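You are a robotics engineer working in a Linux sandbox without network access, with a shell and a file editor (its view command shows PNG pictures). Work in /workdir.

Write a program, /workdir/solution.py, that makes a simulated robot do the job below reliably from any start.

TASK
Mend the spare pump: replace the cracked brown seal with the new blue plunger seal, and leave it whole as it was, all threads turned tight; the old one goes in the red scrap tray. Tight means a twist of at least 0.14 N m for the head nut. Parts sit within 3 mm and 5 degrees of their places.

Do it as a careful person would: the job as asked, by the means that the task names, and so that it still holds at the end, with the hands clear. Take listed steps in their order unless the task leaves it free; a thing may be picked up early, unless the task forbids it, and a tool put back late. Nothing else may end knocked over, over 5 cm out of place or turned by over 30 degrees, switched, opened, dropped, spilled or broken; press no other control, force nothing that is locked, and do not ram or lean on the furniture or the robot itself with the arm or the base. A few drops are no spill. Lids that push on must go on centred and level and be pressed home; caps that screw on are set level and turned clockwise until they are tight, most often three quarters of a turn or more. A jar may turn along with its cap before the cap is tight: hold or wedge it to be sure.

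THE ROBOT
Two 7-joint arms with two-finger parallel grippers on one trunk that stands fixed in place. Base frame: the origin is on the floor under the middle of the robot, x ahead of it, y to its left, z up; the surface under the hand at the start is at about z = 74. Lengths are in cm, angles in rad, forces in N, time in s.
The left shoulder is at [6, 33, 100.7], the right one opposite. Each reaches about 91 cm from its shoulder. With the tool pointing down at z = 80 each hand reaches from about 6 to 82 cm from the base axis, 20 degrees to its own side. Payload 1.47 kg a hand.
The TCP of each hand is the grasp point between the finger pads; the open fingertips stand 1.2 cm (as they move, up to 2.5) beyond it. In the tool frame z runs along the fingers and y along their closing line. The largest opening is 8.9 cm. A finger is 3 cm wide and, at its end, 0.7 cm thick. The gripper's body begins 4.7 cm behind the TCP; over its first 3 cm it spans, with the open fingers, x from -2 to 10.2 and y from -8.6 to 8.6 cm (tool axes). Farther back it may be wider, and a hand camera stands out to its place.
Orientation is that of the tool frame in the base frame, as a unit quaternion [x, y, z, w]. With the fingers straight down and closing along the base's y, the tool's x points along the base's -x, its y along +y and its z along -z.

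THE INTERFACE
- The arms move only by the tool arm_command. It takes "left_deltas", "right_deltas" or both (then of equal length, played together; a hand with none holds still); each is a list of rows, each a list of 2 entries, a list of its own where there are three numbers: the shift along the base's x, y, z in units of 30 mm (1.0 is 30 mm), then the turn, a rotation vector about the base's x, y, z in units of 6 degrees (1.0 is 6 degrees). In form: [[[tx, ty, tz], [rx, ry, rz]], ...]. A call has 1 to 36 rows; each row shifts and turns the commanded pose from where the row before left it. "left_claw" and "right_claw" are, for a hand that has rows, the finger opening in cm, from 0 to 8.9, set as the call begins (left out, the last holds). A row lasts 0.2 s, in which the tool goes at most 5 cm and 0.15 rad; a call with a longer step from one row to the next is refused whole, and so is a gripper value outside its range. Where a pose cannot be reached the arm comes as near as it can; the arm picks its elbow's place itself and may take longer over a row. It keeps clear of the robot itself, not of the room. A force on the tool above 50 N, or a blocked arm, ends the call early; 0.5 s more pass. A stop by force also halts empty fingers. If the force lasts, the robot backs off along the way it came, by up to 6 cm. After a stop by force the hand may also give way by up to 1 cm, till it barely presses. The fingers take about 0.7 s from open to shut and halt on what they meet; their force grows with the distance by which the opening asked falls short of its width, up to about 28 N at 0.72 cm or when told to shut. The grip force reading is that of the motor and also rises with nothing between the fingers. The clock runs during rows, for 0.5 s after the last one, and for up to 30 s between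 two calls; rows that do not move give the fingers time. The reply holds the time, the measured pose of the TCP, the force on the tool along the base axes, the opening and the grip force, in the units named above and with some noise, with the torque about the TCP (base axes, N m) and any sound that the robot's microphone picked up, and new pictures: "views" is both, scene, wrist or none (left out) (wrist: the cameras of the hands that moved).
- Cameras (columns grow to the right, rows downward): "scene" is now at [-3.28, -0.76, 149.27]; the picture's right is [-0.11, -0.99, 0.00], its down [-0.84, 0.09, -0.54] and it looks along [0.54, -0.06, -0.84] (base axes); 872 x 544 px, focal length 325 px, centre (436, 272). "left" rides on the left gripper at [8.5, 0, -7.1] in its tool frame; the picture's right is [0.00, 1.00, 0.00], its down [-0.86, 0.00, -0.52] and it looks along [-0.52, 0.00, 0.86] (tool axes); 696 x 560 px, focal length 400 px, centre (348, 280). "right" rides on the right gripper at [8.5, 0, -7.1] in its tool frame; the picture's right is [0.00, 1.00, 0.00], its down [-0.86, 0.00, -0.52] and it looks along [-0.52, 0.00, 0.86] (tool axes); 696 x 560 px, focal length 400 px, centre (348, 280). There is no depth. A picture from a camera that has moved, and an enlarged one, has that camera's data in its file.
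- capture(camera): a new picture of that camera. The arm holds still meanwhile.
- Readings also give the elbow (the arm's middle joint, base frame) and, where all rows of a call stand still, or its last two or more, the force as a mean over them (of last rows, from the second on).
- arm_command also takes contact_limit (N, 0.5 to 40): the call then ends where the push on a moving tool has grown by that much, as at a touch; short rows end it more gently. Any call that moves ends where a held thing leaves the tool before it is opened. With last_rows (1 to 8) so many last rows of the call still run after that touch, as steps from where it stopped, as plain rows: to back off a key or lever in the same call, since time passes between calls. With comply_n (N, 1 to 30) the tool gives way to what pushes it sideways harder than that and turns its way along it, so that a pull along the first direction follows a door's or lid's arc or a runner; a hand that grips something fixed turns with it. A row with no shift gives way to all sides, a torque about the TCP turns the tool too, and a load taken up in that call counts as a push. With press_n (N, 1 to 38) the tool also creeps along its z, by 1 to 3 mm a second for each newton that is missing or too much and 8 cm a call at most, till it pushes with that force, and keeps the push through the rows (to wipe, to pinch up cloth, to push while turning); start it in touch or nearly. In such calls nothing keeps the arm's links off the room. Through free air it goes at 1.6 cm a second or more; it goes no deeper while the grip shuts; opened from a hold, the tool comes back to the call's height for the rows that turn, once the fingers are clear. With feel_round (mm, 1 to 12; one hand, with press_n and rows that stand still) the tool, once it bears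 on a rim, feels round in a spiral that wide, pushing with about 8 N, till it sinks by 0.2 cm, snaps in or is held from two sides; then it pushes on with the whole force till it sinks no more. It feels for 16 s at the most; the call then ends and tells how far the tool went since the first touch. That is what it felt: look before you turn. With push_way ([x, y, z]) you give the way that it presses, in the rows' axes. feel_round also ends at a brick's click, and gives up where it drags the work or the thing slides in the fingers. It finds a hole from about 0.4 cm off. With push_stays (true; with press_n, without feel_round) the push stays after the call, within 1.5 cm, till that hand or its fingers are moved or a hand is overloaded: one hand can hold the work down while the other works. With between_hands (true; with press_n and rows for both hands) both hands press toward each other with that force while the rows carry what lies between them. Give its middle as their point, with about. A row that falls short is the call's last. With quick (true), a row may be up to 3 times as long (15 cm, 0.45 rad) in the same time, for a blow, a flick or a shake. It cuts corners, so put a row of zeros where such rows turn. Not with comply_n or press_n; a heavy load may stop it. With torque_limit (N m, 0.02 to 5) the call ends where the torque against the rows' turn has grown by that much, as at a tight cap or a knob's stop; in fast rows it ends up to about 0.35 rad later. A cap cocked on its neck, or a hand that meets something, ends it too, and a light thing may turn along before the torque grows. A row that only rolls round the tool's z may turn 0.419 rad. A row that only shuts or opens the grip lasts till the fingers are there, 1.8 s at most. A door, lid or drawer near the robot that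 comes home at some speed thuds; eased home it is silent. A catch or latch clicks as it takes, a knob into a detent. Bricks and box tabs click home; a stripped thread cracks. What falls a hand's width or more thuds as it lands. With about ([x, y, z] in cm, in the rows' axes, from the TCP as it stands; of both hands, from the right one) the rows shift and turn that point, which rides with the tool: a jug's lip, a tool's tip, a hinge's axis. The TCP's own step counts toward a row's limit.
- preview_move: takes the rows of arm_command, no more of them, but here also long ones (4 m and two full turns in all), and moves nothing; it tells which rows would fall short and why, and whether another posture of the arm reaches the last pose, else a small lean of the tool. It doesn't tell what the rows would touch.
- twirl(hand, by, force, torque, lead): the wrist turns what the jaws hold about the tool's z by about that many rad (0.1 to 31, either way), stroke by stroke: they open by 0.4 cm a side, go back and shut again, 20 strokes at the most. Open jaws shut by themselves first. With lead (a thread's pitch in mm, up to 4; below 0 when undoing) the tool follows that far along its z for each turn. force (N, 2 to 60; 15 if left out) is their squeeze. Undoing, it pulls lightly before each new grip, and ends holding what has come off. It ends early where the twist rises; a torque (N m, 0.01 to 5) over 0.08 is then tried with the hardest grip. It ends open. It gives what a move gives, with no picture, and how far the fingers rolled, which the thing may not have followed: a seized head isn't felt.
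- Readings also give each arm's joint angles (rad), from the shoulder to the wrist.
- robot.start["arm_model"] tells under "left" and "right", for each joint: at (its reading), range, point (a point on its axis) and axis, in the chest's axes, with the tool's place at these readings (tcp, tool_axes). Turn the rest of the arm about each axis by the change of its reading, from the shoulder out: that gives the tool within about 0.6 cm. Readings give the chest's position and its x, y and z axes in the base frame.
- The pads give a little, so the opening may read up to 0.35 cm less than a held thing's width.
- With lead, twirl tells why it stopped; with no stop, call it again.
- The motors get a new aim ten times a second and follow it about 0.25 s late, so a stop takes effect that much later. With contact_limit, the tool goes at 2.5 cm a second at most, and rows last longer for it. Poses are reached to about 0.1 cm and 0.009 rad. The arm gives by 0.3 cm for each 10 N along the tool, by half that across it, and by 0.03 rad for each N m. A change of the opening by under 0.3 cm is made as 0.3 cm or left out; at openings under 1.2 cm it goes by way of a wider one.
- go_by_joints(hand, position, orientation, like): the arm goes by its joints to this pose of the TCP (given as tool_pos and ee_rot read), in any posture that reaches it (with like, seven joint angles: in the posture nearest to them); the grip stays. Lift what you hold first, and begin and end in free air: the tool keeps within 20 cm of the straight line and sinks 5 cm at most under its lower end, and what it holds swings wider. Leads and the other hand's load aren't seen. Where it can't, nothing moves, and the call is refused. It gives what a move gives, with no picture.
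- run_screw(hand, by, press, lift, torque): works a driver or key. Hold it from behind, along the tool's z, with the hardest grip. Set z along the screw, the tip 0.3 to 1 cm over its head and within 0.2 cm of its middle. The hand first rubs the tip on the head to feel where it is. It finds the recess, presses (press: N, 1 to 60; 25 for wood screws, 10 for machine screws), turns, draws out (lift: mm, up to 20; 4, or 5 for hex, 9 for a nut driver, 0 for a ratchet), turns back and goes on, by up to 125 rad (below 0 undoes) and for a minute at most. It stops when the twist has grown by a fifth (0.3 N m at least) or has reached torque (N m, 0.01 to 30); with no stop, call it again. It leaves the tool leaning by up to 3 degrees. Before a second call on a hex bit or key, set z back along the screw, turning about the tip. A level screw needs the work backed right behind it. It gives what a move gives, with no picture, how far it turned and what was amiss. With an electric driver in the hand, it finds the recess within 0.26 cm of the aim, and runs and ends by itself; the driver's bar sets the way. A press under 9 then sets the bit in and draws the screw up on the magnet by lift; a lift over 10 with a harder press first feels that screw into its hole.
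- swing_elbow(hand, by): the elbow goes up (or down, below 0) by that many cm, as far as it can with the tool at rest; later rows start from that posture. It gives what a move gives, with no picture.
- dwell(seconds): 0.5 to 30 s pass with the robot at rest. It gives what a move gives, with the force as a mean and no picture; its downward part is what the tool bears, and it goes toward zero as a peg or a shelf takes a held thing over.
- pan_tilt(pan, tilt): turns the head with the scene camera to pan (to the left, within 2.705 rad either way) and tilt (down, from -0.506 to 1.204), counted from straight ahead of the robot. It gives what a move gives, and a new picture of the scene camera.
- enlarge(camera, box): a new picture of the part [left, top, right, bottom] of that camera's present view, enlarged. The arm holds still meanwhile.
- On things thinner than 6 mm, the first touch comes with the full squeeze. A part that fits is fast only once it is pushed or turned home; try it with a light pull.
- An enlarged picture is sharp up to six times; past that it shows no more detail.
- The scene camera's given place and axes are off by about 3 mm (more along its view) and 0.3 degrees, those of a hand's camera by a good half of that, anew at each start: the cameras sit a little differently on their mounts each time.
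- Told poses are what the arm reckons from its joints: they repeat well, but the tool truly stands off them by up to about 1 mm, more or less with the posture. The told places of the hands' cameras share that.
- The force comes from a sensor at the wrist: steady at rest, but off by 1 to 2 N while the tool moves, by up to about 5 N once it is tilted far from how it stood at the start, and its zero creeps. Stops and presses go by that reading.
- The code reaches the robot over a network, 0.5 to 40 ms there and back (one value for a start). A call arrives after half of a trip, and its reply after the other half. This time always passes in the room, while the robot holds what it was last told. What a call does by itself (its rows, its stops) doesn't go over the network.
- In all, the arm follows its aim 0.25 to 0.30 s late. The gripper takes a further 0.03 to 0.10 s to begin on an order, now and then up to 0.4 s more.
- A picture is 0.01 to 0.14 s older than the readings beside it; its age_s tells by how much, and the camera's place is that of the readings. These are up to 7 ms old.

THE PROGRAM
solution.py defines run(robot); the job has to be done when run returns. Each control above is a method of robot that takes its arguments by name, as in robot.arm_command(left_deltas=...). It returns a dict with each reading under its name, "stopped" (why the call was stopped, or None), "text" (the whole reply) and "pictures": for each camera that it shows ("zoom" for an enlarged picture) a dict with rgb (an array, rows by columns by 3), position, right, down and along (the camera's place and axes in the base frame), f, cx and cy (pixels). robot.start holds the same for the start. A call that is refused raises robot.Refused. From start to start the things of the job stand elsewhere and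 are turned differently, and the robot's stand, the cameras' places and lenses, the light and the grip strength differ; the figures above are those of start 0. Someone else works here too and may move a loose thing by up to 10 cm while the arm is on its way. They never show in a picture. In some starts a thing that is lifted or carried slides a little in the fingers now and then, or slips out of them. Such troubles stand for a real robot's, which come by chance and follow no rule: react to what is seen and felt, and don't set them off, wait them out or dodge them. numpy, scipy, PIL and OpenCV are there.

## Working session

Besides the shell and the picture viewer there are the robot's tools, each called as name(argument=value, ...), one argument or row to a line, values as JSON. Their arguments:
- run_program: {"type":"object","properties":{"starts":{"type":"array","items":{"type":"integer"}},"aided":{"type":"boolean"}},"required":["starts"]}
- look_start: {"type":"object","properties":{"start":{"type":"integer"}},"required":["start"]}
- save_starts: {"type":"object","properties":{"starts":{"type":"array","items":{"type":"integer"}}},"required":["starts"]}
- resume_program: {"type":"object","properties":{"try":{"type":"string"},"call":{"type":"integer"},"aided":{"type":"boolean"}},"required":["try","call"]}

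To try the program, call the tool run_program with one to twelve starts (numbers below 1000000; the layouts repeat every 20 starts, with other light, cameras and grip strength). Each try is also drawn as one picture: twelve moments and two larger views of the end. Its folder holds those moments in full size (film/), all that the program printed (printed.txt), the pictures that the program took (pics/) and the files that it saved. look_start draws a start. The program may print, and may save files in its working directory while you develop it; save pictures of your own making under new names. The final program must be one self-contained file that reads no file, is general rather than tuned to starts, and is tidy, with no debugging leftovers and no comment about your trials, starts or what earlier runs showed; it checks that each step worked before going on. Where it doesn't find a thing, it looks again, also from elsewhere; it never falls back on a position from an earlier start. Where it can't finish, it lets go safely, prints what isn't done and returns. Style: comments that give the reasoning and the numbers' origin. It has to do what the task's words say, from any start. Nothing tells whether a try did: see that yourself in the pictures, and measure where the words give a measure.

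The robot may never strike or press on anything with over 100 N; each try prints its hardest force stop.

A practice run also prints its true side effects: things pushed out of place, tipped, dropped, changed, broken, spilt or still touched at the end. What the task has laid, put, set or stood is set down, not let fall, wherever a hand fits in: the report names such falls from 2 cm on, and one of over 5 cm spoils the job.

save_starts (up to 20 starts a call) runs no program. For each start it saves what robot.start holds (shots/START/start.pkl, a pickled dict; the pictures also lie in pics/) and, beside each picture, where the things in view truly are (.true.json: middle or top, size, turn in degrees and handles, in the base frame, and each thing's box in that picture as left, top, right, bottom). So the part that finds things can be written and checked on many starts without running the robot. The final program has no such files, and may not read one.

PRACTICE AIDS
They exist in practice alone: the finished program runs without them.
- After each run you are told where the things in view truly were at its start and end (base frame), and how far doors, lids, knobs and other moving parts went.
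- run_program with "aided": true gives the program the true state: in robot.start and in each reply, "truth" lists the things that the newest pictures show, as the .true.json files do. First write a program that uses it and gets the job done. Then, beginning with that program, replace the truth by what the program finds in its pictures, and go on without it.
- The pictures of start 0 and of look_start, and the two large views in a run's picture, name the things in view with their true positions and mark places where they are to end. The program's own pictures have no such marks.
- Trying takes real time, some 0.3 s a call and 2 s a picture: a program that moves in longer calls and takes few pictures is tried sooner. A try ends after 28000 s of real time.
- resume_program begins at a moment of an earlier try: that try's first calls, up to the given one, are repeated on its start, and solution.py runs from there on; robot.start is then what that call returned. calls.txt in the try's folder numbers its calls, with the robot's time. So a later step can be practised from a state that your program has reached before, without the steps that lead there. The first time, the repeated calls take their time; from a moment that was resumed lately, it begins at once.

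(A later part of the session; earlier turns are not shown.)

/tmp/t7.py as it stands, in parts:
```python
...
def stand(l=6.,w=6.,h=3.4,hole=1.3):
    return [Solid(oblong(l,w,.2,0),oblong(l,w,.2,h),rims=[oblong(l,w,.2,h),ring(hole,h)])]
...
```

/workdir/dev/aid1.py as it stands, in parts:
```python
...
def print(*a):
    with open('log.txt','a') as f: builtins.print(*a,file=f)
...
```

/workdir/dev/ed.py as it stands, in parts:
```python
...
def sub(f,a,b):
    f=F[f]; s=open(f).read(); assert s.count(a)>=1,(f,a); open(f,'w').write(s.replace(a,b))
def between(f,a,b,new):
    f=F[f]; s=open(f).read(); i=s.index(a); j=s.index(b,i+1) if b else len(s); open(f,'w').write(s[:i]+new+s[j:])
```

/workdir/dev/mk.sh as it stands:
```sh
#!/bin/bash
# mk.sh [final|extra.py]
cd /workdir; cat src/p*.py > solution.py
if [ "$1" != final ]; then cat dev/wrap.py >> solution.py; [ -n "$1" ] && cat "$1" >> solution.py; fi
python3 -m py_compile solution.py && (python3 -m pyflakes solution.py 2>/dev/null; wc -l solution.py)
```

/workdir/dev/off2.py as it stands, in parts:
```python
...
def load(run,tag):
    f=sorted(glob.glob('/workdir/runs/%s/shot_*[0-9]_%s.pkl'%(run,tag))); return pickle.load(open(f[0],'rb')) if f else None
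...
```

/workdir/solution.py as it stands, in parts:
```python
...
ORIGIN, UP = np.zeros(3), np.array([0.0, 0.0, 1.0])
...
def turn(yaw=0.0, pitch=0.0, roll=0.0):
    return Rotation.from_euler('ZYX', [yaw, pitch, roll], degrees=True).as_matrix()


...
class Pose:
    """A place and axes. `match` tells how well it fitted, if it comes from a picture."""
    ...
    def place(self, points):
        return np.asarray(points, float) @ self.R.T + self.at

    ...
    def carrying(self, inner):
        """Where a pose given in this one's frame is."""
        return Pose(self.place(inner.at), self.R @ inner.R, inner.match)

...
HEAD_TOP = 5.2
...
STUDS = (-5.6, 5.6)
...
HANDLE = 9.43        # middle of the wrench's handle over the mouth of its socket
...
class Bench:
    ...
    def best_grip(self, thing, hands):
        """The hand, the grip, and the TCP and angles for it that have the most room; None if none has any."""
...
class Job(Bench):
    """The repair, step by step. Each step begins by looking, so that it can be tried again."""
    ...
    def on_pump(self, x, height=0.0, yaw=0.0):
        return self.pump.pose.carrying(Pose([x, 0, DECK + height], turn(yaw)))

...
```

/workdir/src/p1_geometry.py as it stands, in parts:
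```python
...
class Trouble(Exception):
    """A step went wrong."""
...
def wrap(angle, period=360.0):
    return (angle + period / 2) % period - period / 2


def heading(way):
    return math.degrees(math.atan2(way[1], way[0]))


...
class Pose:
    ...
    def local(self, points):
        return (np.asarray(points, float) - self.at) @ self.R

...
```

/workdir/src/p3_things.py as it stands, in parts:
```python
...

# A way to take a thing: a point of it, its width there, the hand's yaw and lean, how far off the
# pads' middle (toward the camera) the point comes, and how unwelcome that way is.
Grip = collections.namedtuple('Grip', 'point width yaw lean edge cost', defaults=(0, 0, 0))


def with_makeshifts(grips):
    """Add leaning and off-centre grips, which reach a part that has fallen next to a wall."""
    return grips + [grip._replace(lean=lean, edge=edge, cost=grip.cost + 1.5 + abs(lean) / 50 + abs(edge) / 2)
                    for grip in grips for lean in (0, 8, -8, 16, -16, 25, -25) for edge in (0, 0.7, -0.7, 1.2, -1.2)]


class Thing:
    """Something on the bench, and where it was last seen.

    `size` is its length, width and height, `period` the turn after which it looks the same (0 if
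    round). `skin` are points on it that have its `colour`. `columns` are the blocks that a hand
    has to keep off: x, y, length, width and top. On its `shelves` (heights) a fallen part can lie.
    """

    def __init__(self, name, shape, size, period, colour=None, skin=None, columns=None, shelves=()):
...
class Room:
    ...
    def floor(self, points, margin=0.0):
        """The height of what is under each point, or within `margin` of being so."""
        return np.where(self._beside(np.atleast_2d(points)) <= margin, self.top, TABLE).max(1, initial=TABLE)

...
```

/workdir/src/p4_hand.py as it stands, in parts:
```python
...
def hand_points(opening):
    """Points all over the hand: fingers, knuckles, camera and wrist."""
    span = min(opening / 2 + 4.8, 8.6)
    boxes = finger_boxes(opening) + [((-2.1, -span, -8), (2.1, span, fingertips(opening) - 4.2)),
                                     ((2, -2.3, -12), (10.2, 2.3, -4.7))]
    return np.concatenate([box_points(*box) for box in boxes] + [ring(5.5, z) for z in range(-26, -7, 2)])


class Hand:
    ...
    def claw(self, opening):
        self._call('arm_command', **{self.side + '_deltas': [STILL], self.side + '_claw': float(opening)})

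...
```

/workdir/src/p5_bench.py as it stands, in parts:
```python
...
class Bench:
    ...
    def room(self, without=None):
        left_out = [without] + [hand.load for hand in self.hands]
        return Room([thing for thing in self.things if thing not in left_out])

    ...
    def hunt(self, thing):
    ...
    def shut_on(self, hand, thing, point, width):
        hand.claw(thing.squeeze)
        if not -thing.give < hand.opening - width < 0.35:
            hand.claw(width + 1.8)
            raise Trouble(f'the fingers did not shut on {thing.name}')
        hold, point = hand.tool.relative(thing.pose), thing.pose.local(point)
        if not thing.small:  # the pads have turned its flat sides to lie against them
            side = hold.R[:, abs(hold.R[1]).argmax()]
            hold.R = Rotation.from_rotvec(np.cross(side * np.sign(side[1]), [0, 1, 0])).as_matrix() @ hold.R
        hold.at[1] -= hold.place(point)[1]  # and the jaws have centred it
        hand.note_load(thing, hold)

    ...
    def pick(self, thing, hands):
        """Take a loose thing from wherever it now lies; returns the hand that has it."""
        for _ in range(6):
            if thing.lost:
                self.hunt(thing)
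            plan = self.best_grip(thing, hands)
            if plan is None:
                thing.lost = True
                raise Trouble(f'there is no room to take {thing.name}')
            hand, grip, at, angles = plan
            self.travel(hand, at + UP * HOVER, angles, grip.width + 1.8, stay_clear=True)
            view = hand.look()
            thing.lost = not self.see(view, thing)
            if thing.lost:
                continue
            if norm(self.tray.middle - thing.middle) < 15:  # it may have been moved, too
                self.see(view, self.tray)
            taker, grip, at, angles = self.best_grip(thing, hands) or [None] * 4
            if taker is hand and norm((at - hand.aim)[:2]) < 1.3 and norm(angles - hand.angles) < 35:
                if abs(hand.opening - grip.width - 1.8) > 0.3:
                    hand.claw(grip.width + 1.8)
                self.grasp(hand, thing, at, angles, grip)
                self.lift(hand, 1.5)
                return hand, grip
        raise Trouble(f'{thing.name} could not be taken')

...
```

```bash
cd /workdir && cat dev/mont.py; ls runs/045_start305/pics/*_right.png | tr '\n' ' '; python3 dev/mont.py 3 520 runs/045_start305/pics/{288,304,309,316,320,327}_right.png; cat dev/wrap.py; cat dev/off2.py; cat dev/wd.sh; cat dev/drop.py
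```

```text
import sys,glob
from PIL import Image, ImageDraw
# usage: mont.py cols width files...
cols=int(sys.argv[1]); w=int(sys.argv[2]); fs=sys.argv[3:]
ims=[Image.open(f).convert('RGB') for f in fs]
h=max(int(i.size[1]*w/i.size[0]) for i in ims)
W=Image.new('RGB',(cols*w,h*((len(ims)+cols-1)//cols)))
for k,(i,f) in enumerate(zip(ims,fs)):
    i=i.resize((w,int(i.size[1]*w/i.size[0])),Image.LANCZOS)
    ImageDraw.Draw(i).text((4,4),'/'.join(f.split('/')[-3:]),fill=(255,0,255))
    W.paste(i,((k%cols)*w,(k//cols)*h))
W.save('/tmp/a.png')
runs/045_start305/pics/000_right.png runs/045_start305/pics/008_right.png runs/045_start305/pics/288_right.png runs/045_start305/pics/304_right.png runs/045_start305/pics/309_right.png runs/045_start305/pics/316_right.png runs/045_start305/pics/320_right.png runs/045_start305/pics/327_right.png runs/045_start305/pics/331_right.png runs/045_start305/pics/338_right.png runs/045_start305/pics/342_right.png runs/045_start305/pics/349_right.png runs/045_start305/pics/354_right.png runs/045_start305/pics/361_right.png runs/045_start305/pics/365_right.png 

# ======================= DEV WRAPPER (not in the final program)
import builtins, pickle, traceback, functools, time as _time
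np.set_printoptions(precision=2, suppress=True, linewidth=200)
_D = dict(depth=0, n=0, t=0, truth=None, job=None, view=None)
def log(*a):
    with open('log.txt', 'a') as f: builtins.print('%5.0f' % _D['t'], ' ' * _D['depth'], *a, file=f)
def _fmt(x):
    if isinstance(x, Pose): return 'P%s y%.1f t%.1f m%.2f' % (x.at, x.yaw, x.tilt, x.match)
    if isinstance(x, Thing): return x.name.split()[-2 if 'seal' in x.name[-5:] else -1]
    if isinstance(x, Hand): return x.side[0].upper()
    if isinstance(x, View): return 'v%d' % getattr(x, 'n', -1)
    if isinstance(x, np.ndarray): return str(x)
    if isinstance(x, (tuple, list)): return '(' + ' '.join(map(_fmt, x)) + ')'
    if isinstance(x, float): return '%.2f' % x
    return str(x)
def _trace(cls, names, enter=False):
    for name in names.split():
        def mk(f, name=name):
            @functools.wraps(f)
            def g(self, *a, **k):
                if enter: log('>', name, *map(_fmt, a))
                _D['depth'] += enter
                try: r = f(self, *a, **k)
                except Exception as e:
                    _D['depth'] -= enter
                    if not getattr(e, 'told', 0): log('!!', name, repr(e)); e.told = 1
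                    raise
                _D['depth'] -= enter
                if not enter:
                    x = ''
                    if name == 'see': x = _fmt(a[1].pose) + _err(a[1])
                    if name in ('check_hold', 'shut_on', 'measure_wrench'): x = 'hold ' + _fmt(a[0].hold) + ' open %.2f' % a[0].opening + _err(a[0].load, a[0].tool.carrying(a[0].hold))
                    if name == 'find_wrench': x = _fmt(self.stand.pose) + ' ' + _fmt(self.wrench.pose)
                    log(name, *map(_fmt, a), '->', _fmt(r), x)
                return r
            return g
        if hasattr(cls, name): setattr(cls, name, mk(getattr(cls, name)))
def _err(thing, pose=None):
    pose = pose or thing.pose
    if not _D['truth'] or pose is None: return ''
    key = {'nut': 'nut', 'case': 'seal case'}.get(_fmt(thing), _fmt(thing)); m = pose.place(thing.centre)
    c = [t for t in _D['truth'] if key in t['name'] and 'centre' in t]
    if not c: return ' (no truth)'
    t = min(c, key=lambda t: norm(t['centre'] - m))
    return ' ERR %s yaw %.0f tilt %s' % (m - t['centre'] - [0, 0, key == 'seal case'], wrap(pose.yaw - t['yaw'], thing.period or 1e-9), t['tilt'])
_trace(Bench, 'survey hunt confirm pick take park set_down', True)
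_trace(Bench, 'see shut_on best_grip')
_trace(Job, 'recover_wrench measure_pump remove_nut remove_stack find_old_seal scrap_old_seal fit_new_seal replace_stack replace_nut take_wrench tighten return_wrench regroup ease_down dock slip_over_plunger', True)
_trace(Job, 'stack_on_pump nut_on seal_on check_hold find_wrench measure_wrench')
_trace(Hand, 'twirl calibrate raise_elbow unwind')
_follow = Hand.follow
def _f(self, points, angles, **k):
    try: r = _follow(self, points, angles, **k)
    finally:
        if k.get('touch') or VERBOSE or k.get('tip') is not None:
            tip = k.get('tip', ORIGIN)
            log('.', _fmt(self), 'to', np.array(points[-1]), 'is', self.tool.place(tip), self.angles.round(1), 'F', self.force, 'tw %.2f' % self.twist_about(tip), 'TOUCH' if locals().get('r') else '')
    return r
Hand.follow = _f
_vinit = View.__init__
def _v(self, picture, white=1.0, camera=None):
    _vinit(self, picture, white, camera); self.n = _D['n']; _D['n'] += 1
    h = _D['job'] and [(x.side, x.tool.at, x.tool.R, x.opening, x.hold and (x.hold.at, x.hold.R)) for x in _D['job'].hands]
    p = dict(picture, rgb=cv2.imencode('.png', np.asarray(picture['rgb']))[1], camera=(self.camera.at, self.camera.R), white=white, truth=_D['truth'], hands=h)
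    pickle.dump(p, open('v%03d.pkl' % self.n, 'wb'))
View.__init__ = _v
class _Robot:
    def __init__(s, r): s.r = r; s.start = r.start; s.Refused = r.Refused
    def __getattr__(s, name):
        def f(**k):
            _D['calls'] = _D.get('calls', 0) + 1; r = getattr(s.r, name)(**k); _D['t'] = r.get('time_s', _D['t']); _D['truth'] = r.get('truth')
            if r.get('stopped') and 'as much as was asked' not in r['stopped'] and name != 'twirl': log('STOP', name, r['stopped'][:200])
            if name == 'preview_move' and 'fall short' in r['text']: log('PREVIEW', r['text'][:200])
            if 'sound' in r.get('text', '').lower() or 'heard' in r.get('text', '').lower(): log('SOUND', [l for l in r['text'].split('\n') if 'sound' in l.lower() or 'heard' in l.lower()])
            return r
        return f
_jinit = Job.__init__
def _j(self, robot):
    _jinit(self, robot); _D['job'] = self
    if RESUME:
        S = pickle.load(open('/workdir/runs/%s/ck%02d.pkl' % RESUME[:2], 'rb')); _D['calls'] = S['calls']
        P = lambda x: x and Pose(*x)
        for t, p in zip(self.things, S['poses']): t.pose = P(p); t.lost = p is None
        self.__dict__.update(S['misc']); self.studs = [Pose(*p) for p in S['studs']]
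        for h, (aim, ang, load, hold, cam, white, n) in zip(self.hands, S['hands']):
            h.aim, h.angles, h.load, h.hold = aim, ang, load is not None and self.things[load] or None, P(hold)
            h.sight = View(dict(rgb=np.zeros((560, 696, 3), np.uint8), right=[1, 0, 0], down=[0, 1, 0], along=[0, 0, 1], position=[0, 0, 0], f=n[0], cx=n[1][0] + .5, cy=n[1][1] + .5), white=white); h.sight.camera = P(cam)
RESUME = None
_steps, _insist = Job.steps, Job.insist
Job.steps = lambda self: _steps(self)[RESUME[1] if RESUME else 0:RESUME[2] if RESUME and len(RESUME) > 2 else None]
def _i(self, step, *a):
    k = [s[1:] for s in _steps(self)].index((step, *a)); P = lambda p: p and (p.at, p.R)
    if k:
        pickle.dump(dict(calls=_D['calls'], poses=[P(t.pose) for t in self.things], misc={k: v for k, v in self.__dict__.items() if k in ('white', 'plunger')}, studs=[P(p) for p in self.studs or []],
            hands=[(h.aim, h.angles, self.things.index(h.load) if h.load else None, P(h.hold), P(h.sight.camera), h.sight.white, (h.sight.f, h.sight.centre)) for h in self.hands]), open('ck%02d.pkl' % k, 'wb'))
        log('== step', k, 'call', _D['calls'])
    return _insist(self, step, *a)
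Job.insist = _i
Job.__init__ = _j
_run = run
VERBOSE = 0
def run(robot):
    try: _run(_Robot(robot))
    except Exception: log(traceback.format_exc()); print('CRASH', traceback.format_exc()[-300:])
    log('END cpu %.0f' % _time.process_time())
import sys,pickle,glob,os,time,json
for _f in sorted(glob.glob('/workdir/src/p*.py')): exec(compile(open(_f).read(),_f,'exec'))
np.set_printoptions(precision=2,suppress=True,linewidth=170)
def load(run,tag):
    f=sorted(glob.glob('/workdir/runs/%s/shot_*[0-9]_%s.pkl'%(run,tag))); return pickle.load(open(f[0],'rb')) if f else None
def tru(T,name,near=None):
    c=[dict(t,centre=t.get('centre') or t['top']) for t in T if name in t['name']]
    if near is not None: c.sort(key=lambda t:np.linalg.norm(np.array(t['centre'])-near))
    return c[0] if c else None
def overlay(view,items,box=None,w=700,pad=15,text=''):
    px=[view.outline(s,p)[1] for s,p in items if p is not None]
    if box is None and sum(map(len,px)):
        a=np.concatenate(px); c=(a.min(0)+a.max(0))/2; h=(a.max(0)-a.min(0)).max()/2+pad; box=[c[0]-h,c[1]-h,c[0]+h,c[1]+h]
    if box is None or box==0: box=[0,0,view.rgb.shape[1],view.rgb.shape[0]]
    k=w/(box[2]-box[0]); M=np.array([[k,0,-k*box[0]],[0,k,-k*box[1]]])
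    im=cv2.warpAffine(view.rgb.astype(np.uint8)[:,:,::-1],M,(w,int(k*(box[3]-box[1])+.5)),flags=cv2.INTER_CUBIC)
    for a in px:
        for q in a: cv2.circle(im,tuple(((q-box[:2])*k*8).round().astype(int).tolist()),6,(255,0,255),-1,cv2.LINE_AA,3)
    cv2.putText(im,text,(3,14),0,0.45,(0,255,255),1)
    return im
def sheet(ims,cols):
    h=max(i.shape[0] for i in ims); w=max(i.shape[1] for i in ims); o=np.zeros((-(-len(ims)//cols)*h,cols*w,3),np.uint8)
    for k,i in enumerate(ims): o[k//cols*h:k//cols*h+i.shape[0],k%cols*w:k%cols*w+i.shape[1]]=i
    cv2.imwrite('/tmp/a.png',o)
def start(s):
    st=pickle.load(open(f'/workdir/shots/{s}/start.pkl','rb')); T=[]
    for f in sorted(glob.glob(f'/workdir/shots/{s}/pics/*.true.json')):
        j=json.load(open(f)); T+=j if isinstance(j,list) else j['things']
    return st,T
def V(run,n):
    p=pickle.load(open(glob.glob('/workdir/runs/%s/v%03d.pkl'%(run,n))[0],'rb')); p['rgb']=cv2.imdecode(p['rgb'],1)
    v=View(p,p['white'],Pose(*p['camera']) if 'camera' in p else None); v.p=p; return v
#!/bin/bash
# wd.sh run step key distance [end]: practice drop of one thing after that many cm
cd /workdir; cat dev/drop.py > /tmp/x2.py
cat >> /tmp/x2.py <<EOT
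DROP.update(nut=0, brown=0, blue=0, wrench=0, case=0); DROP['$3']=1; MAXD['$3']=1
random.Random.uniform=lambda s,a,b: $4
RESUME=('$1',$2${5:+,$5})
EOT
dev/mk.sh /tmp/x2.py

# practice drops: open the fingers somewhere along a carry
import random
DROP = dict(nut=0.6, brown=0.7, blue=0.7, wrench=0.0, case=0.0); MAXD = dict(nut=3, brown=1, blue=1, wrench=1, case=1); SPAN = dict(nut=30, brown=40, blue=40, wrench=90, case=30)
_S = dict(load=None, left=None, rng=None, n={})
_f1 = Hand.follow
def _fd(self, points, angles, **k):
    if _S['rng'] is None: _S['rng'] = random.Random(float(np.asarray(self.robot.start['pictures'].get('scene', {'position': [0]})['position']).sum()) + globals().get('SEED', 0))
    if self.load is None:
        if _S['load'] and _S['load'][0] is self: _S['load'] = None
        return _f1(self, points, angles, **k)
    key = _fmt(self.load)
    if _S['load'] != (self, self.load):
        _S['load'] = (self, self.load)
        _S['left'] = _S['rng'].uniform(3, SPAN[key]) if _S['rng'].random() < DROP[key] and _S['n'].get(key, 0) < MAXD[key] else None
    if _S['left'] is not None and 'tip' not in k:
        P, A = np.vstack([self.aim, points]), np.vstack([self.angles, angles])
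        d = np.cumsum([0, *norm(np.diff(P, axis=0), axis=1) + 1e-6])
        if d[-1] > _S['left'] and not (k.get('touch') and P[-1, 2] < P[0, 2]):
            n = np.searchsorted(d, _S['left']); cut = lambda X: np.vstack([X[1:n], [np.interp(_S['left'], d, c) for c in X.T]])
            _f1(self, cut(P), cut(A), **k)
            _S['left'] = None; _S['n'][key] = _S['n'].get(key, 0) + 1
            log('@@ DROP', key, 'pump-local', _D['job'].pump.pose.local(self.held.at))
            self.claw(self.opening + 1.0); self.rest(); self.claw(self.load.squeeze)
            raise Dropped(f'{self.load.name} was let go')
        _S['left'] = max(_S['left'] - d[-1], 0.5)
    return _f1(self, points, angles, **k)
Hand.follow = _fd
```

View /tmp/a.png

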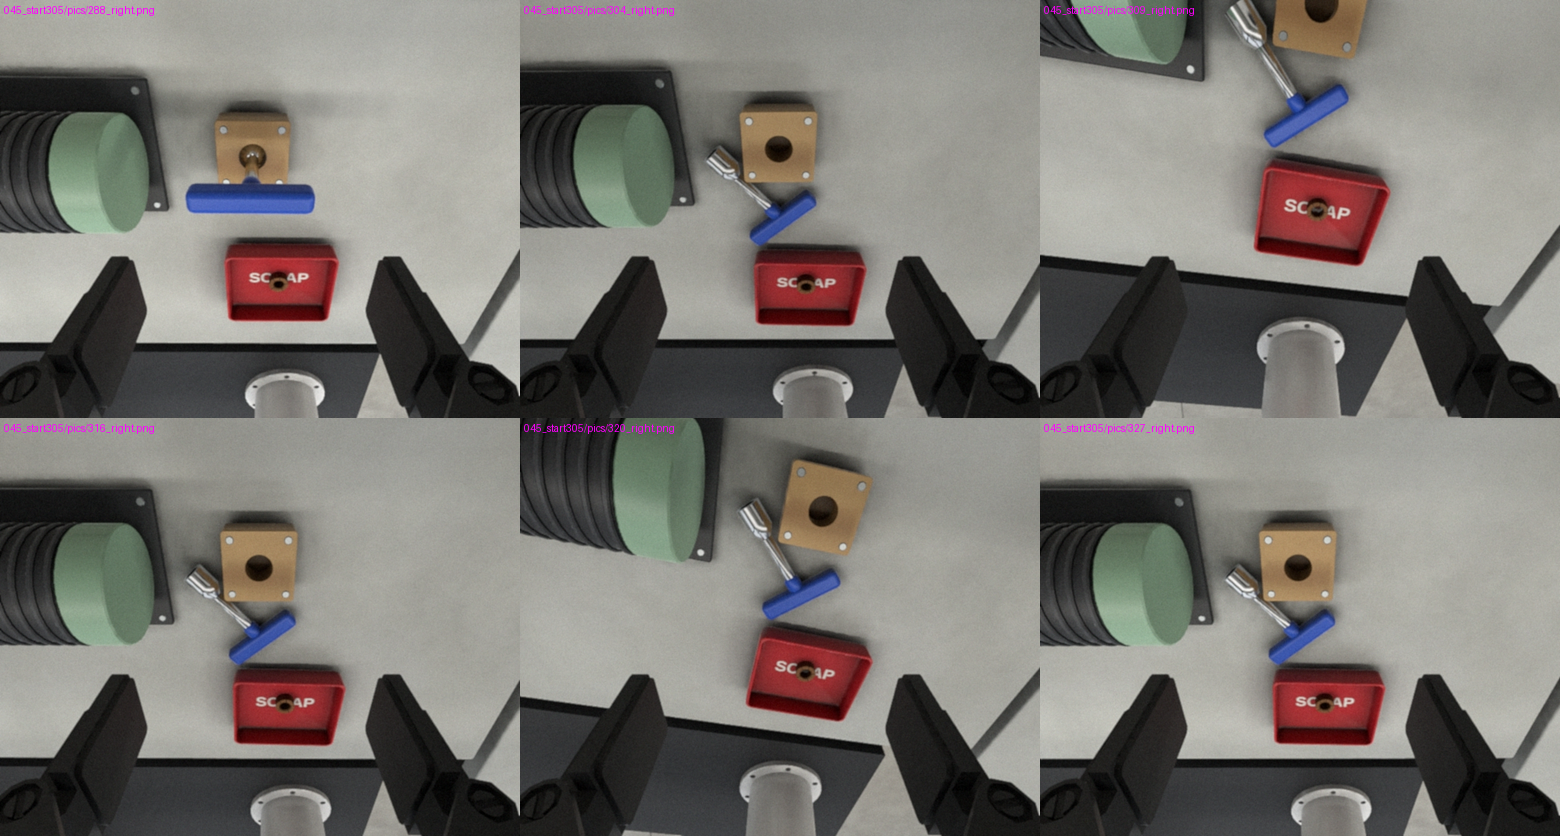

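```bash
cd /workdir && cp solution.py dev/solution_045.py && cp -r src dev/src_045
cat > dev/wg.py <<'EOF'
exec(open('/workdir/dev/off2.py').read())
class R:
    Refused=Exception
    start=pickle.load(open('/workdir/shots/5/start.pkl','rb'))
def mk(px=46.5,py=5,tray=(31,-31,-90)):
    j=Job(R); j.pump.pose=Pose([px,py,74],turn(-90)); j.stack.pose=j.on_pump(0)
    j.stand.pose=Pose([px+.5,py-33,74],turn(-90)); j.tray.pose=Pose([*tray[:2],74],turn(tray[2]))
    j.leaflet.pose=j.pump.pose.carrying(Pose([3,22,0]))
    for k,n in enumerate(j.nuts): n.pose=j.on_pump(STUDS[k],HEAD_TOP)
    j.hands[1].angles=np.array([180.,0,0])
    return j
def lying(j,mid,yaw):
    w=j.wrench; Rm=turn(yaw,0,90); at=np.array([*mid,0.])-Rm@[0,0,5.15]; at[2]=74-(w.corners@Rm[2]).min()
    w.pose=Pose(at,Rm)
if __name__=='__main__':
    for tray in ((31,-31,-90),(29.3,-31.1,-92)):
        j=mk(tray=tray)
        for yaw in (131,):
            lying(j,(42.1,-25.4),yaw); w=j.wrench
            print('socket',w.pose.at,'handle',w.pose.place(UP*HANDLE))
            t=time.time(); b=j.best_grip(w,j.hands[::-1]); print(b and (b[0].side,b[1],b[2],b[3]),time.time()-t)
        lying(j,(42.1,-25.4),-49);print('socket',w.pose.at,'handle',w.pose.place(UP*HANDLE)); b=j.best_grip(w,j.hands[::-1]); print(b and (b[0].side,b[1],b[2],b[3]))
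EOF
python3 dev/wg.py; ls shots
```

```text
socket [ 38.21 -28.78  75.07] handle [ 45.33 -22.59  75.07]
None 0.9166116714477539
socket [ 45.99 -22.02  75.07] handle [ 38.87 -28.21  75.07]
None
socket [ 38.21 -28.78  75.07] handle [ 45.33 -22.59  75.07]
('right', Grip(point=array([ 39.04, -28.06,  75.07]), width=2.14, yaw=-139.0, lean=8, edge=0.7, cost=4.01), array([ 38.72, -28.34,  77.02]), array([221.,   8.,   0.])) 0.40773820877075195
socket [ 45.99 -22.02  75.07] handle [ 38.87 -28.21  75.07]
('right', Grip(point=array([ 40.71, -30.32,  75.07]), width=1.75, yaw=131.0, lean=-16, edge=0, cost=4.82), array([ 40.31, -29.87,  77.15]), array([131., -16.,   0.]))
0
1
10
11
12
13
14
15
16
17
18
19
2
3
4
5
6
7
8
9
```

```bash
cd /workdir && cat > dev/wg2.py <<'EOF'
import sys
__name__='x'; exec(open('/workdir/dev/wg.py').read())
from multiprocessing import Pool
def pts(w):
    a=[[x,y,z] for x in np.linspace(-4,4,17) for y in (0,) for z in (8.55,10.3)]+[[x,0,z] for x in (-.5,.5) for z in np.linspace(3,8.5,12)]+[[x,0,z] for x in (-1.07,0,1.07) for z in np.linspace(0,2.2,4)]
    return w.pose.place(a)
def one(seed):
    rng=np.random.default_rng(seed)
    while 1:
        px=rng.choice([46.5,51.5,56.5,61.5]); py=rng.choice([0,5,10,15])
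        j=mk(px,py,(px-15.5-rng.uniform(0,3),py-36+rng.uniform(0,10)*(rng.random()<.5),-90))
        zone=seed%2
        mid=(j.stand.pose.at[:2]+rng.uniform(-9,9,2)) if zone else j.pump.pose.place([rng.uniform(-14,26),rng.uniform(-14,14),0])[:2]
        lying(j,mid,rng.uniform(0,360)); w=j.wrench
        if (j.room(w).floor(pts(w))>74).any(): continue
        t=time.time(); b=j.best_grip(w,j.hands[::-1])
        return seed,zone,b and b[1].cost,time.time()-t,(px,py),j.pump.pose.local(w.middle)[:2].round(1),round(wrap(heading(w.pose.R[:,2])+90))
with Pool(os.cpu_count()) as p: r=p.map(one,range(int(sys.argv[1])))
for z in (1,0):
    q=[x for x in r if x[1]==z]; print('zone',z,'none',sum(x[2] is None for x in q),'of',len(q),'tmax %.1f'%max(x[3] for x in q))
for x in [x for x in r if x[2] is None][:25]: print(x[0],x[1],*x[4:])
EOF
nproc; OMP_NUM_THREADS=1 OPENBLAS_NUM_THREADS=1 python3 dev/wg2.py 300
```

```text
2Traceback (most recent call last):
  File "/workdir/dev/wg2.py", line 18, in <module>
    with Pool(os.cpu_count()) as p: r=p.map(one,range(int(sys.argv[1])))
                                      ~~~~~^^^^^^^^^^^^^^^^^^^^^^^^^^^^^
    return self._map_async(func, iterable, mapstar, chunksize).get()
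           ~~~~~~~~~~~~~~~~~~~~~~~~~~~~~~~~~~~~~~~~~~~~~~~~~~~~~~~^^
    raise self._value
    put(task)
    ~~~^^^^^^
    self._send_bytes(_ForkingPickler.dumps(obj))
                     ~~~~~~~~~~~~~~~~~~~~~^^^^^
    cls(buf, protocol).dump(obj)
    ~~~~~~~~~~~~~~~~~~~~~~~^^^^^
_pickle.PicklingError: Can't pickle <function one at 0x7f9777f29da0>: import of module 'x' failed
```

```bash
cd /workdir && sed -i "s/^__name__='x'; exec(open('\/workdir\/dev\/wg.py').read())/exec(open('\/workdir\/dev\/wg.py').read().split('if __name__')[0])/" dev/wg2.py && time OMP_NUM_THREADS=1 OPENBLAS_NUM_THREADS=1 python3 dev/wg2.py 300
```

```text
zone 1 none 0 of 150 tmax 0.9
zone 0 none 0 of 150 tmax 0.3
real	0m15.187s
user	0m27.059s
sys	0m1.978s
```

```bash
cd /workdir && python3 - <<'EOF'
s=open('dev/wg2.py').read()
s=s.replace("        t=time.time(); b=","        if not (j.room(w).floor(pts(w),0.4)>74).any(): continue\n        t=time.time(); b=")
open('dev/wg2.py','w').write(s)
EOF
time OMP_NUM_THREADS=1 OPENBLAS_NUM_THREADS=1 python3 dev/wg2.py 800
```

```text
zone 1 none 9 of 400 tmax 0.9
zone 0 none 4 of 400 tmax 0.9
78 0 (np.float64(61.5), np.int64(0)) [25.6 -3.8] -95
87 1 (np.float64(51.5), np.int64(0)) [28.2 -3.9] -58
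205 1 (np.float64(61.5), np.int64(15)) [27.6 -7.6] 55
395 1 (np.float64(56.5), np.int64(5)) [29.6 -3.4] -61
401 1 (np.float64(61.5), np.int64(0)) [27.5 -2.2] -82
428 0 (np.float64(61.5), np.int64(5)) [24.6 -8.2] -126
452 0 (np.float64(56.5), np.int64(10)) [25.5  6.2] -45
487 1 (np.float64(56.5), np.int64(10)) [33.3 -5. ] -152
509 1 (np.float64(51.5), np.int64(5)) [35.9 -4.5] -128
529 1 (np.float64(61.5), np.int64(5)) [29.6 -4.5] -66
648 0 (np.float64(46.5), np.int64(0)) [19.6 -9.2] -17
685 1 (np.float64(56.5), np.int64(0)) [26.4 -2.9] -90
687 1 (np.float64(56.5), np.int64(0)) [36.7 -2.4] -107
real	2m20.590s
user	4m25.814s
sys	0m9.828s
```

```bash
cd /workdir && cat dev/ed.py && grep -n "1\.8" src/p3_things.py src/p5_bench.py src/p6_job.py && cat > dev/ng.py <<'EOF'
import sys
exec(open('/workdir/dev/wg.py').read().split('if __name__')[0])
from multiprocessing import Pool
def one(seed):
    rng=np.random.default_rng(seed)
    while 1:
        px=rng.choice([46.5,51.5,56.5,61.5]); py=rng.choice([0,5,10,15])
        j=mk(px,py,(px-15.5-rng.uniform(0,3),py-36+rng.uniform(0,10)*(rng.random()<.5),-90))
        j.wrench.pose=j.stand.pose
        w=[j.nuts[0],j.new_seal][seed%2]
        spot=j.pump.pose.place([rng.uniform(-12,26),rng.uniform(-9,9),0]); room=j.room(w)
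        z=room.floor(spot)[0]
        if z>75 or room.floor(spot,1.1)[0]>z: continue
        if room.floor(spot,2.0)[0]<=z: continue
        spot[2]=z
        if rng.random()<.5: w.pose=Pose(spot,turn(rng.uniform(0,360)))
        else:
            Rm=turn(rng.uniform(0,360),90); at=spot-Rm@w.centre; at[2]=z-(w.corners@Rm[2]).min(); w.pose=Pose(at,Rm)
        t=time.time(); b=j.best_grip(w,j.hands)
        return seed,seed%2,b and b[1].cost,time.time()-t,(int(px),int(py)),j.pump.pose.local(w.middle).round(1),w.lying
with Pool(os.cpu_count()) as p: r=p.map(one,range(int(sys.argv[1])))
for z in (1,0):
    q=[x for x in r if x[1]==z]; print('thing',z,'none',sum(x[2] is None for x in q),'of',len(q),'tmax %.1f'%max(x[3] for x in q))
for x in [x for x in r if x[2] is None][:14]: print(x[0],x[1],*x[4:])
EOF
time OMP_NUM_THREADS=1 OPENBLAS_NUM_THREADS=1 python3 dev/ng.py 200
```

```text
F={k:'/workdir/src/'+v for k,v in dict(g='p1_geometry.py',v='p2_vision.py',t='p3_things.py',h='p4_hand.py',b='p5_bench.py',j='p6_job.py').items()}; F['w']='/workdir/dev/wrap.py'
def sub(f,a,b):
    f=F[f]; s=open(f).read(); assert s.count(a)>=1,(f,a); open(f,'w').write(s.replace(a,b))
def between(f,a,b,new):
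    f=F[f]; s=open(f).read(); i=s.index(a); j=s.index(b,i+1) if b else len(s); open(f,'w').write(s[:i]+new+s[j:])
src/p3_things.py:219:    steps = [(0, (20 + y) / 2, 42, 20 - y, min(26.5, 1.8 * (y + 1))) for y in range(15)]
src/p3_things.py:229:                                                          (1.8, 3.416, 0.37, 1.071, (4.567, 5.048)))]
src/p5_bench.py:235:            gap = room.gap(hand_points(grip.width + 1.8) @ R.T + at, level)
src/p5_bench.py:252:            hand.claw(width + 1.8)
src/p5_bench.py:279:            self.travel(hand, at + UP * HOVER, angles, grip.width + 1.8, stay_clear=True)
src/p5_bench.py:288:                if abs(hand.opening - grip.width - 1.8) > 0.3:
src/p5_bench.py:289:                    hand.claw(grip.width + 1.8)
src/p5_bench.py:317:        self.travel(hand, at + UP * 1.8, angles)
src/p5_bench.py:349:        body = np.vstack([hand_points(hand.opening + 1.8), hand.hold.place(thing.corners)])
src/p6_job.py:191:        self.lift(hand, STUD_TOP + 1.8, 25)
src/p6_job.py:249:            light, seal.squeeze = seal.squeeze, 1.8
thing 1 none 39 of 100 tmax 2.2
thing 0 none 45 of 100 tmax 2.8
5 1 (56, 10) [21.4 -7.8  1.1] True
6 0 (61, 0) [-10.2  -5.3   0.7] True
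7 1 (56, 5) [25.8  5.3  1.1] True
8 0 (51, 5) [ 6.6 -7.7  0.7] True
9 1 (51, 15) [15.2  7.5  1.1] True
15 1 (51, 15) [-2.6  5.4  1.3] False
17 1 (51, 10) [-8.8 -4.5  1.3] False
18 0 (46, 5) [ 8.5 -7.4  0.7] True
21 1 (56, 15) [-3.6 -5.7  1.9] True
23 1 (61, 0) [25.7 -3.4  1.1] True
26 0 (51, 5) [15.7  7.8  0.7] True
27 1 (56, 0) [ 3.3 -5.7  1.9] True
28 0 (51, 15) [0.5 5.7 1.5] True
30 0 (46, 0) [19.4  7.3  0.7] True
real	1m22.635s
user	2m4.651s
sys	0m21.009s
```

```bash
cd /workdir && python3 - <<'EOF'
exec(open('dev/ed.py').read())
between('t',"# A way to take a thing:","class Thing:",'''# A way to take a thing: a point of it, its width there, the hand's yaw and lean, how far off the
# pads' middle (toward the camera) the point comes, how much wider than the thing the fingers open,
# and how unwelcome that way is.
Grip = collections.namedtuple('Grip', 'point width yaw lean edge spare cost', defaults=(0, 0, 1.8, 0))


def with_makeshifts(grips):
    """Add leaning, off-centre and narrow grips, which reach a part that has fallen next to a wall."""
    ways = itertools.product(grips, (0, 8, -8, 16, -16, 25, -25), (0, 0.7, -0.7, 1.2, -1.2), (1.8, 0.8))
    return grips + [grip._replace(lean=lean, edge=edge, spare=spare,
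                                  cost=grip.cost + 1.5 + abs(lean) / 50 + abs(edge) / 2 + 2 * (grip.spare - spare))
                    for grip, lean, edge, spare in ways]


''')
sub('b',"hand_points(grip.width + 1.8)","hand_points(grip.width + grip.spare)")
sub('b',"""                thing.lost = True
                raise Trouble(f'there is no room to take""","""                thing.lost = True
                self.hunt(self.tray)  # it is loose, and may no longer be in the way
                raise Trouble(f'there is no room to take""")
sub('b',"angles, grip.width + 1.8, stay_clear","angles, grip.width + grip.spare, stay_clear")
sub('b',"""                if abs(hand.opening - grip.width - 1.8) > 0.3:
                    hand.claw(grip.width + 1.8)
""","""                if abs(hand.opening - grip.width - grip.spare) > 0.3:
                    hand.claw(grip.width + grip.spare)
""")
sub('b',"""        hand.claw(thing.squeeze)
        if not -thing.give < hand.opening - width < 0.35:
            hand.claw(width + 1.8)
""","""        before = hand.opening
        hand.claw(thing.squeeze)
        if not -thing.give < hand.opening - width < 0.35:
            hand.claw(before)
""")
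EOF
export OMP_NUM_THREADS=1 OPENBLAS_NUM_THREADS=1; time python3 dev/ng.py 200; python3 dev/wg.py; time python3 dev/wg2.py 800
```

```text
thing 1 none 36 of 100 tmax 4.6
thing 0 none 41 of 100 tmax 3.5
5 1 (56, 10) [21.4 -7.8  1.1] True
6 0 (61, 0) [-10.2  -5.3   0.7] True
8 0 (51, 5) [ 6.6 -7.7  0.7] True
9 1 (51, 15) [15.2  7.5  1.1] True
15 1 (51, 15) [-2.6  5.4  1.3] False
17 1 (51, 10) [-8.8 -4.5  1.3] False
18 0 (46, 5) [ 8.5 -7.4  0.7] True
21 1 (56, 15) [-3.6 -5.7  1.9] True
23 1 (61, 0) [25.7 -3.4  1.1] True
26 0 (51, 5) [15.7  7.8  0.7] True
27 1 (56, 0) [ 3.3 -5.7  1.9] True
28 0 (51, 15) [0.5 5.7 1.5] True
30 0 (46, 0) [19.4  7.3  0.7] True
34 0 (46, 0) [6.4 5.2 1.5] True
socket [ 38.21 -28.78  75.07] handle [ 45.33 -22.59  75.07]
('left', Grip(point=array([ 39.04, -28.06,  75.07]), width=2.14, yaw=41.0, lean=-16, edge=0, spare=0.8, cost=5.82), array([ 39.49, -27.66,  77.15]), array([ 41., -16.,   0.])) 1.551866054534912
socket [ 45.99 -22.02  75.07] handle [ 38.87 -28.21  75.07]
('right', Grip(point=array([ 40.71, -30.32,  75.07]), width=1.75, yaw=131.0, lean=-25, edge=-0.7, spare=0.8, cost=7.35), array([ 40.55, -30.14,  77.24]), array([131., -25.,   0.]))
socket [ 38.21 -28.78  75.07] handle [ 45.33 -22.59  75.07]
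('right', Grip(point=array([ 39.04, -28.06,  75.07]), width=2.14, yaw=-139.0, lean=8, edge=0.7, spare=1.8, cost=4.01), array([ 38.72, -28.34,  77.02]), array([221.,   8.,   0.])) 0.49117279052734375
socket [ 45.99 -22.02  75.07] handle [ 38.87 -28.21  75.07]
('right', Grip(point=array([ 40.71, -30.32,  75.07]), width=1.75, yaw=131.0, lean=-16, edge=0, spare=1.8, cost=4.82), array([ 40.31, -29.87,  77.15]), array([131., -16.,   0.]))
zone 1 none 3 of 400 tmax 1.8
zone 0 none 1 of 400 tmax 2.2
205 1 (np.float64(61.5), np.int64(15)) [27.6 -7.6] 55
395 1 (np.float64(56.5), np.int64(5)) [29.6 -3.4] -61
401 1 (np.float64(61.5), np.int64(0)) [27.5 -2.2] -82
452 0 (np.float64(56.5), np.int64(10)) [25.5  6.2] -45
real	2m1.488s
user	2m58.304s
sys	0m31.417s

real	2m55.886s
user	5m31.068s
sys	0m14.073s
```

```bash
cd /workdir && dev/mk.sh && python3 dev/unused.py | tail -2
```

```text
1858 solution.py
long [(1785, 184), (1798, 146), (1801, 215), (1810, 200), (1816, 123), (1817, 159), (1824, 143), (1825, 137), (1827, 189), (1840, 221), (1847, 199), (1848, 210)]
blank3 []
```

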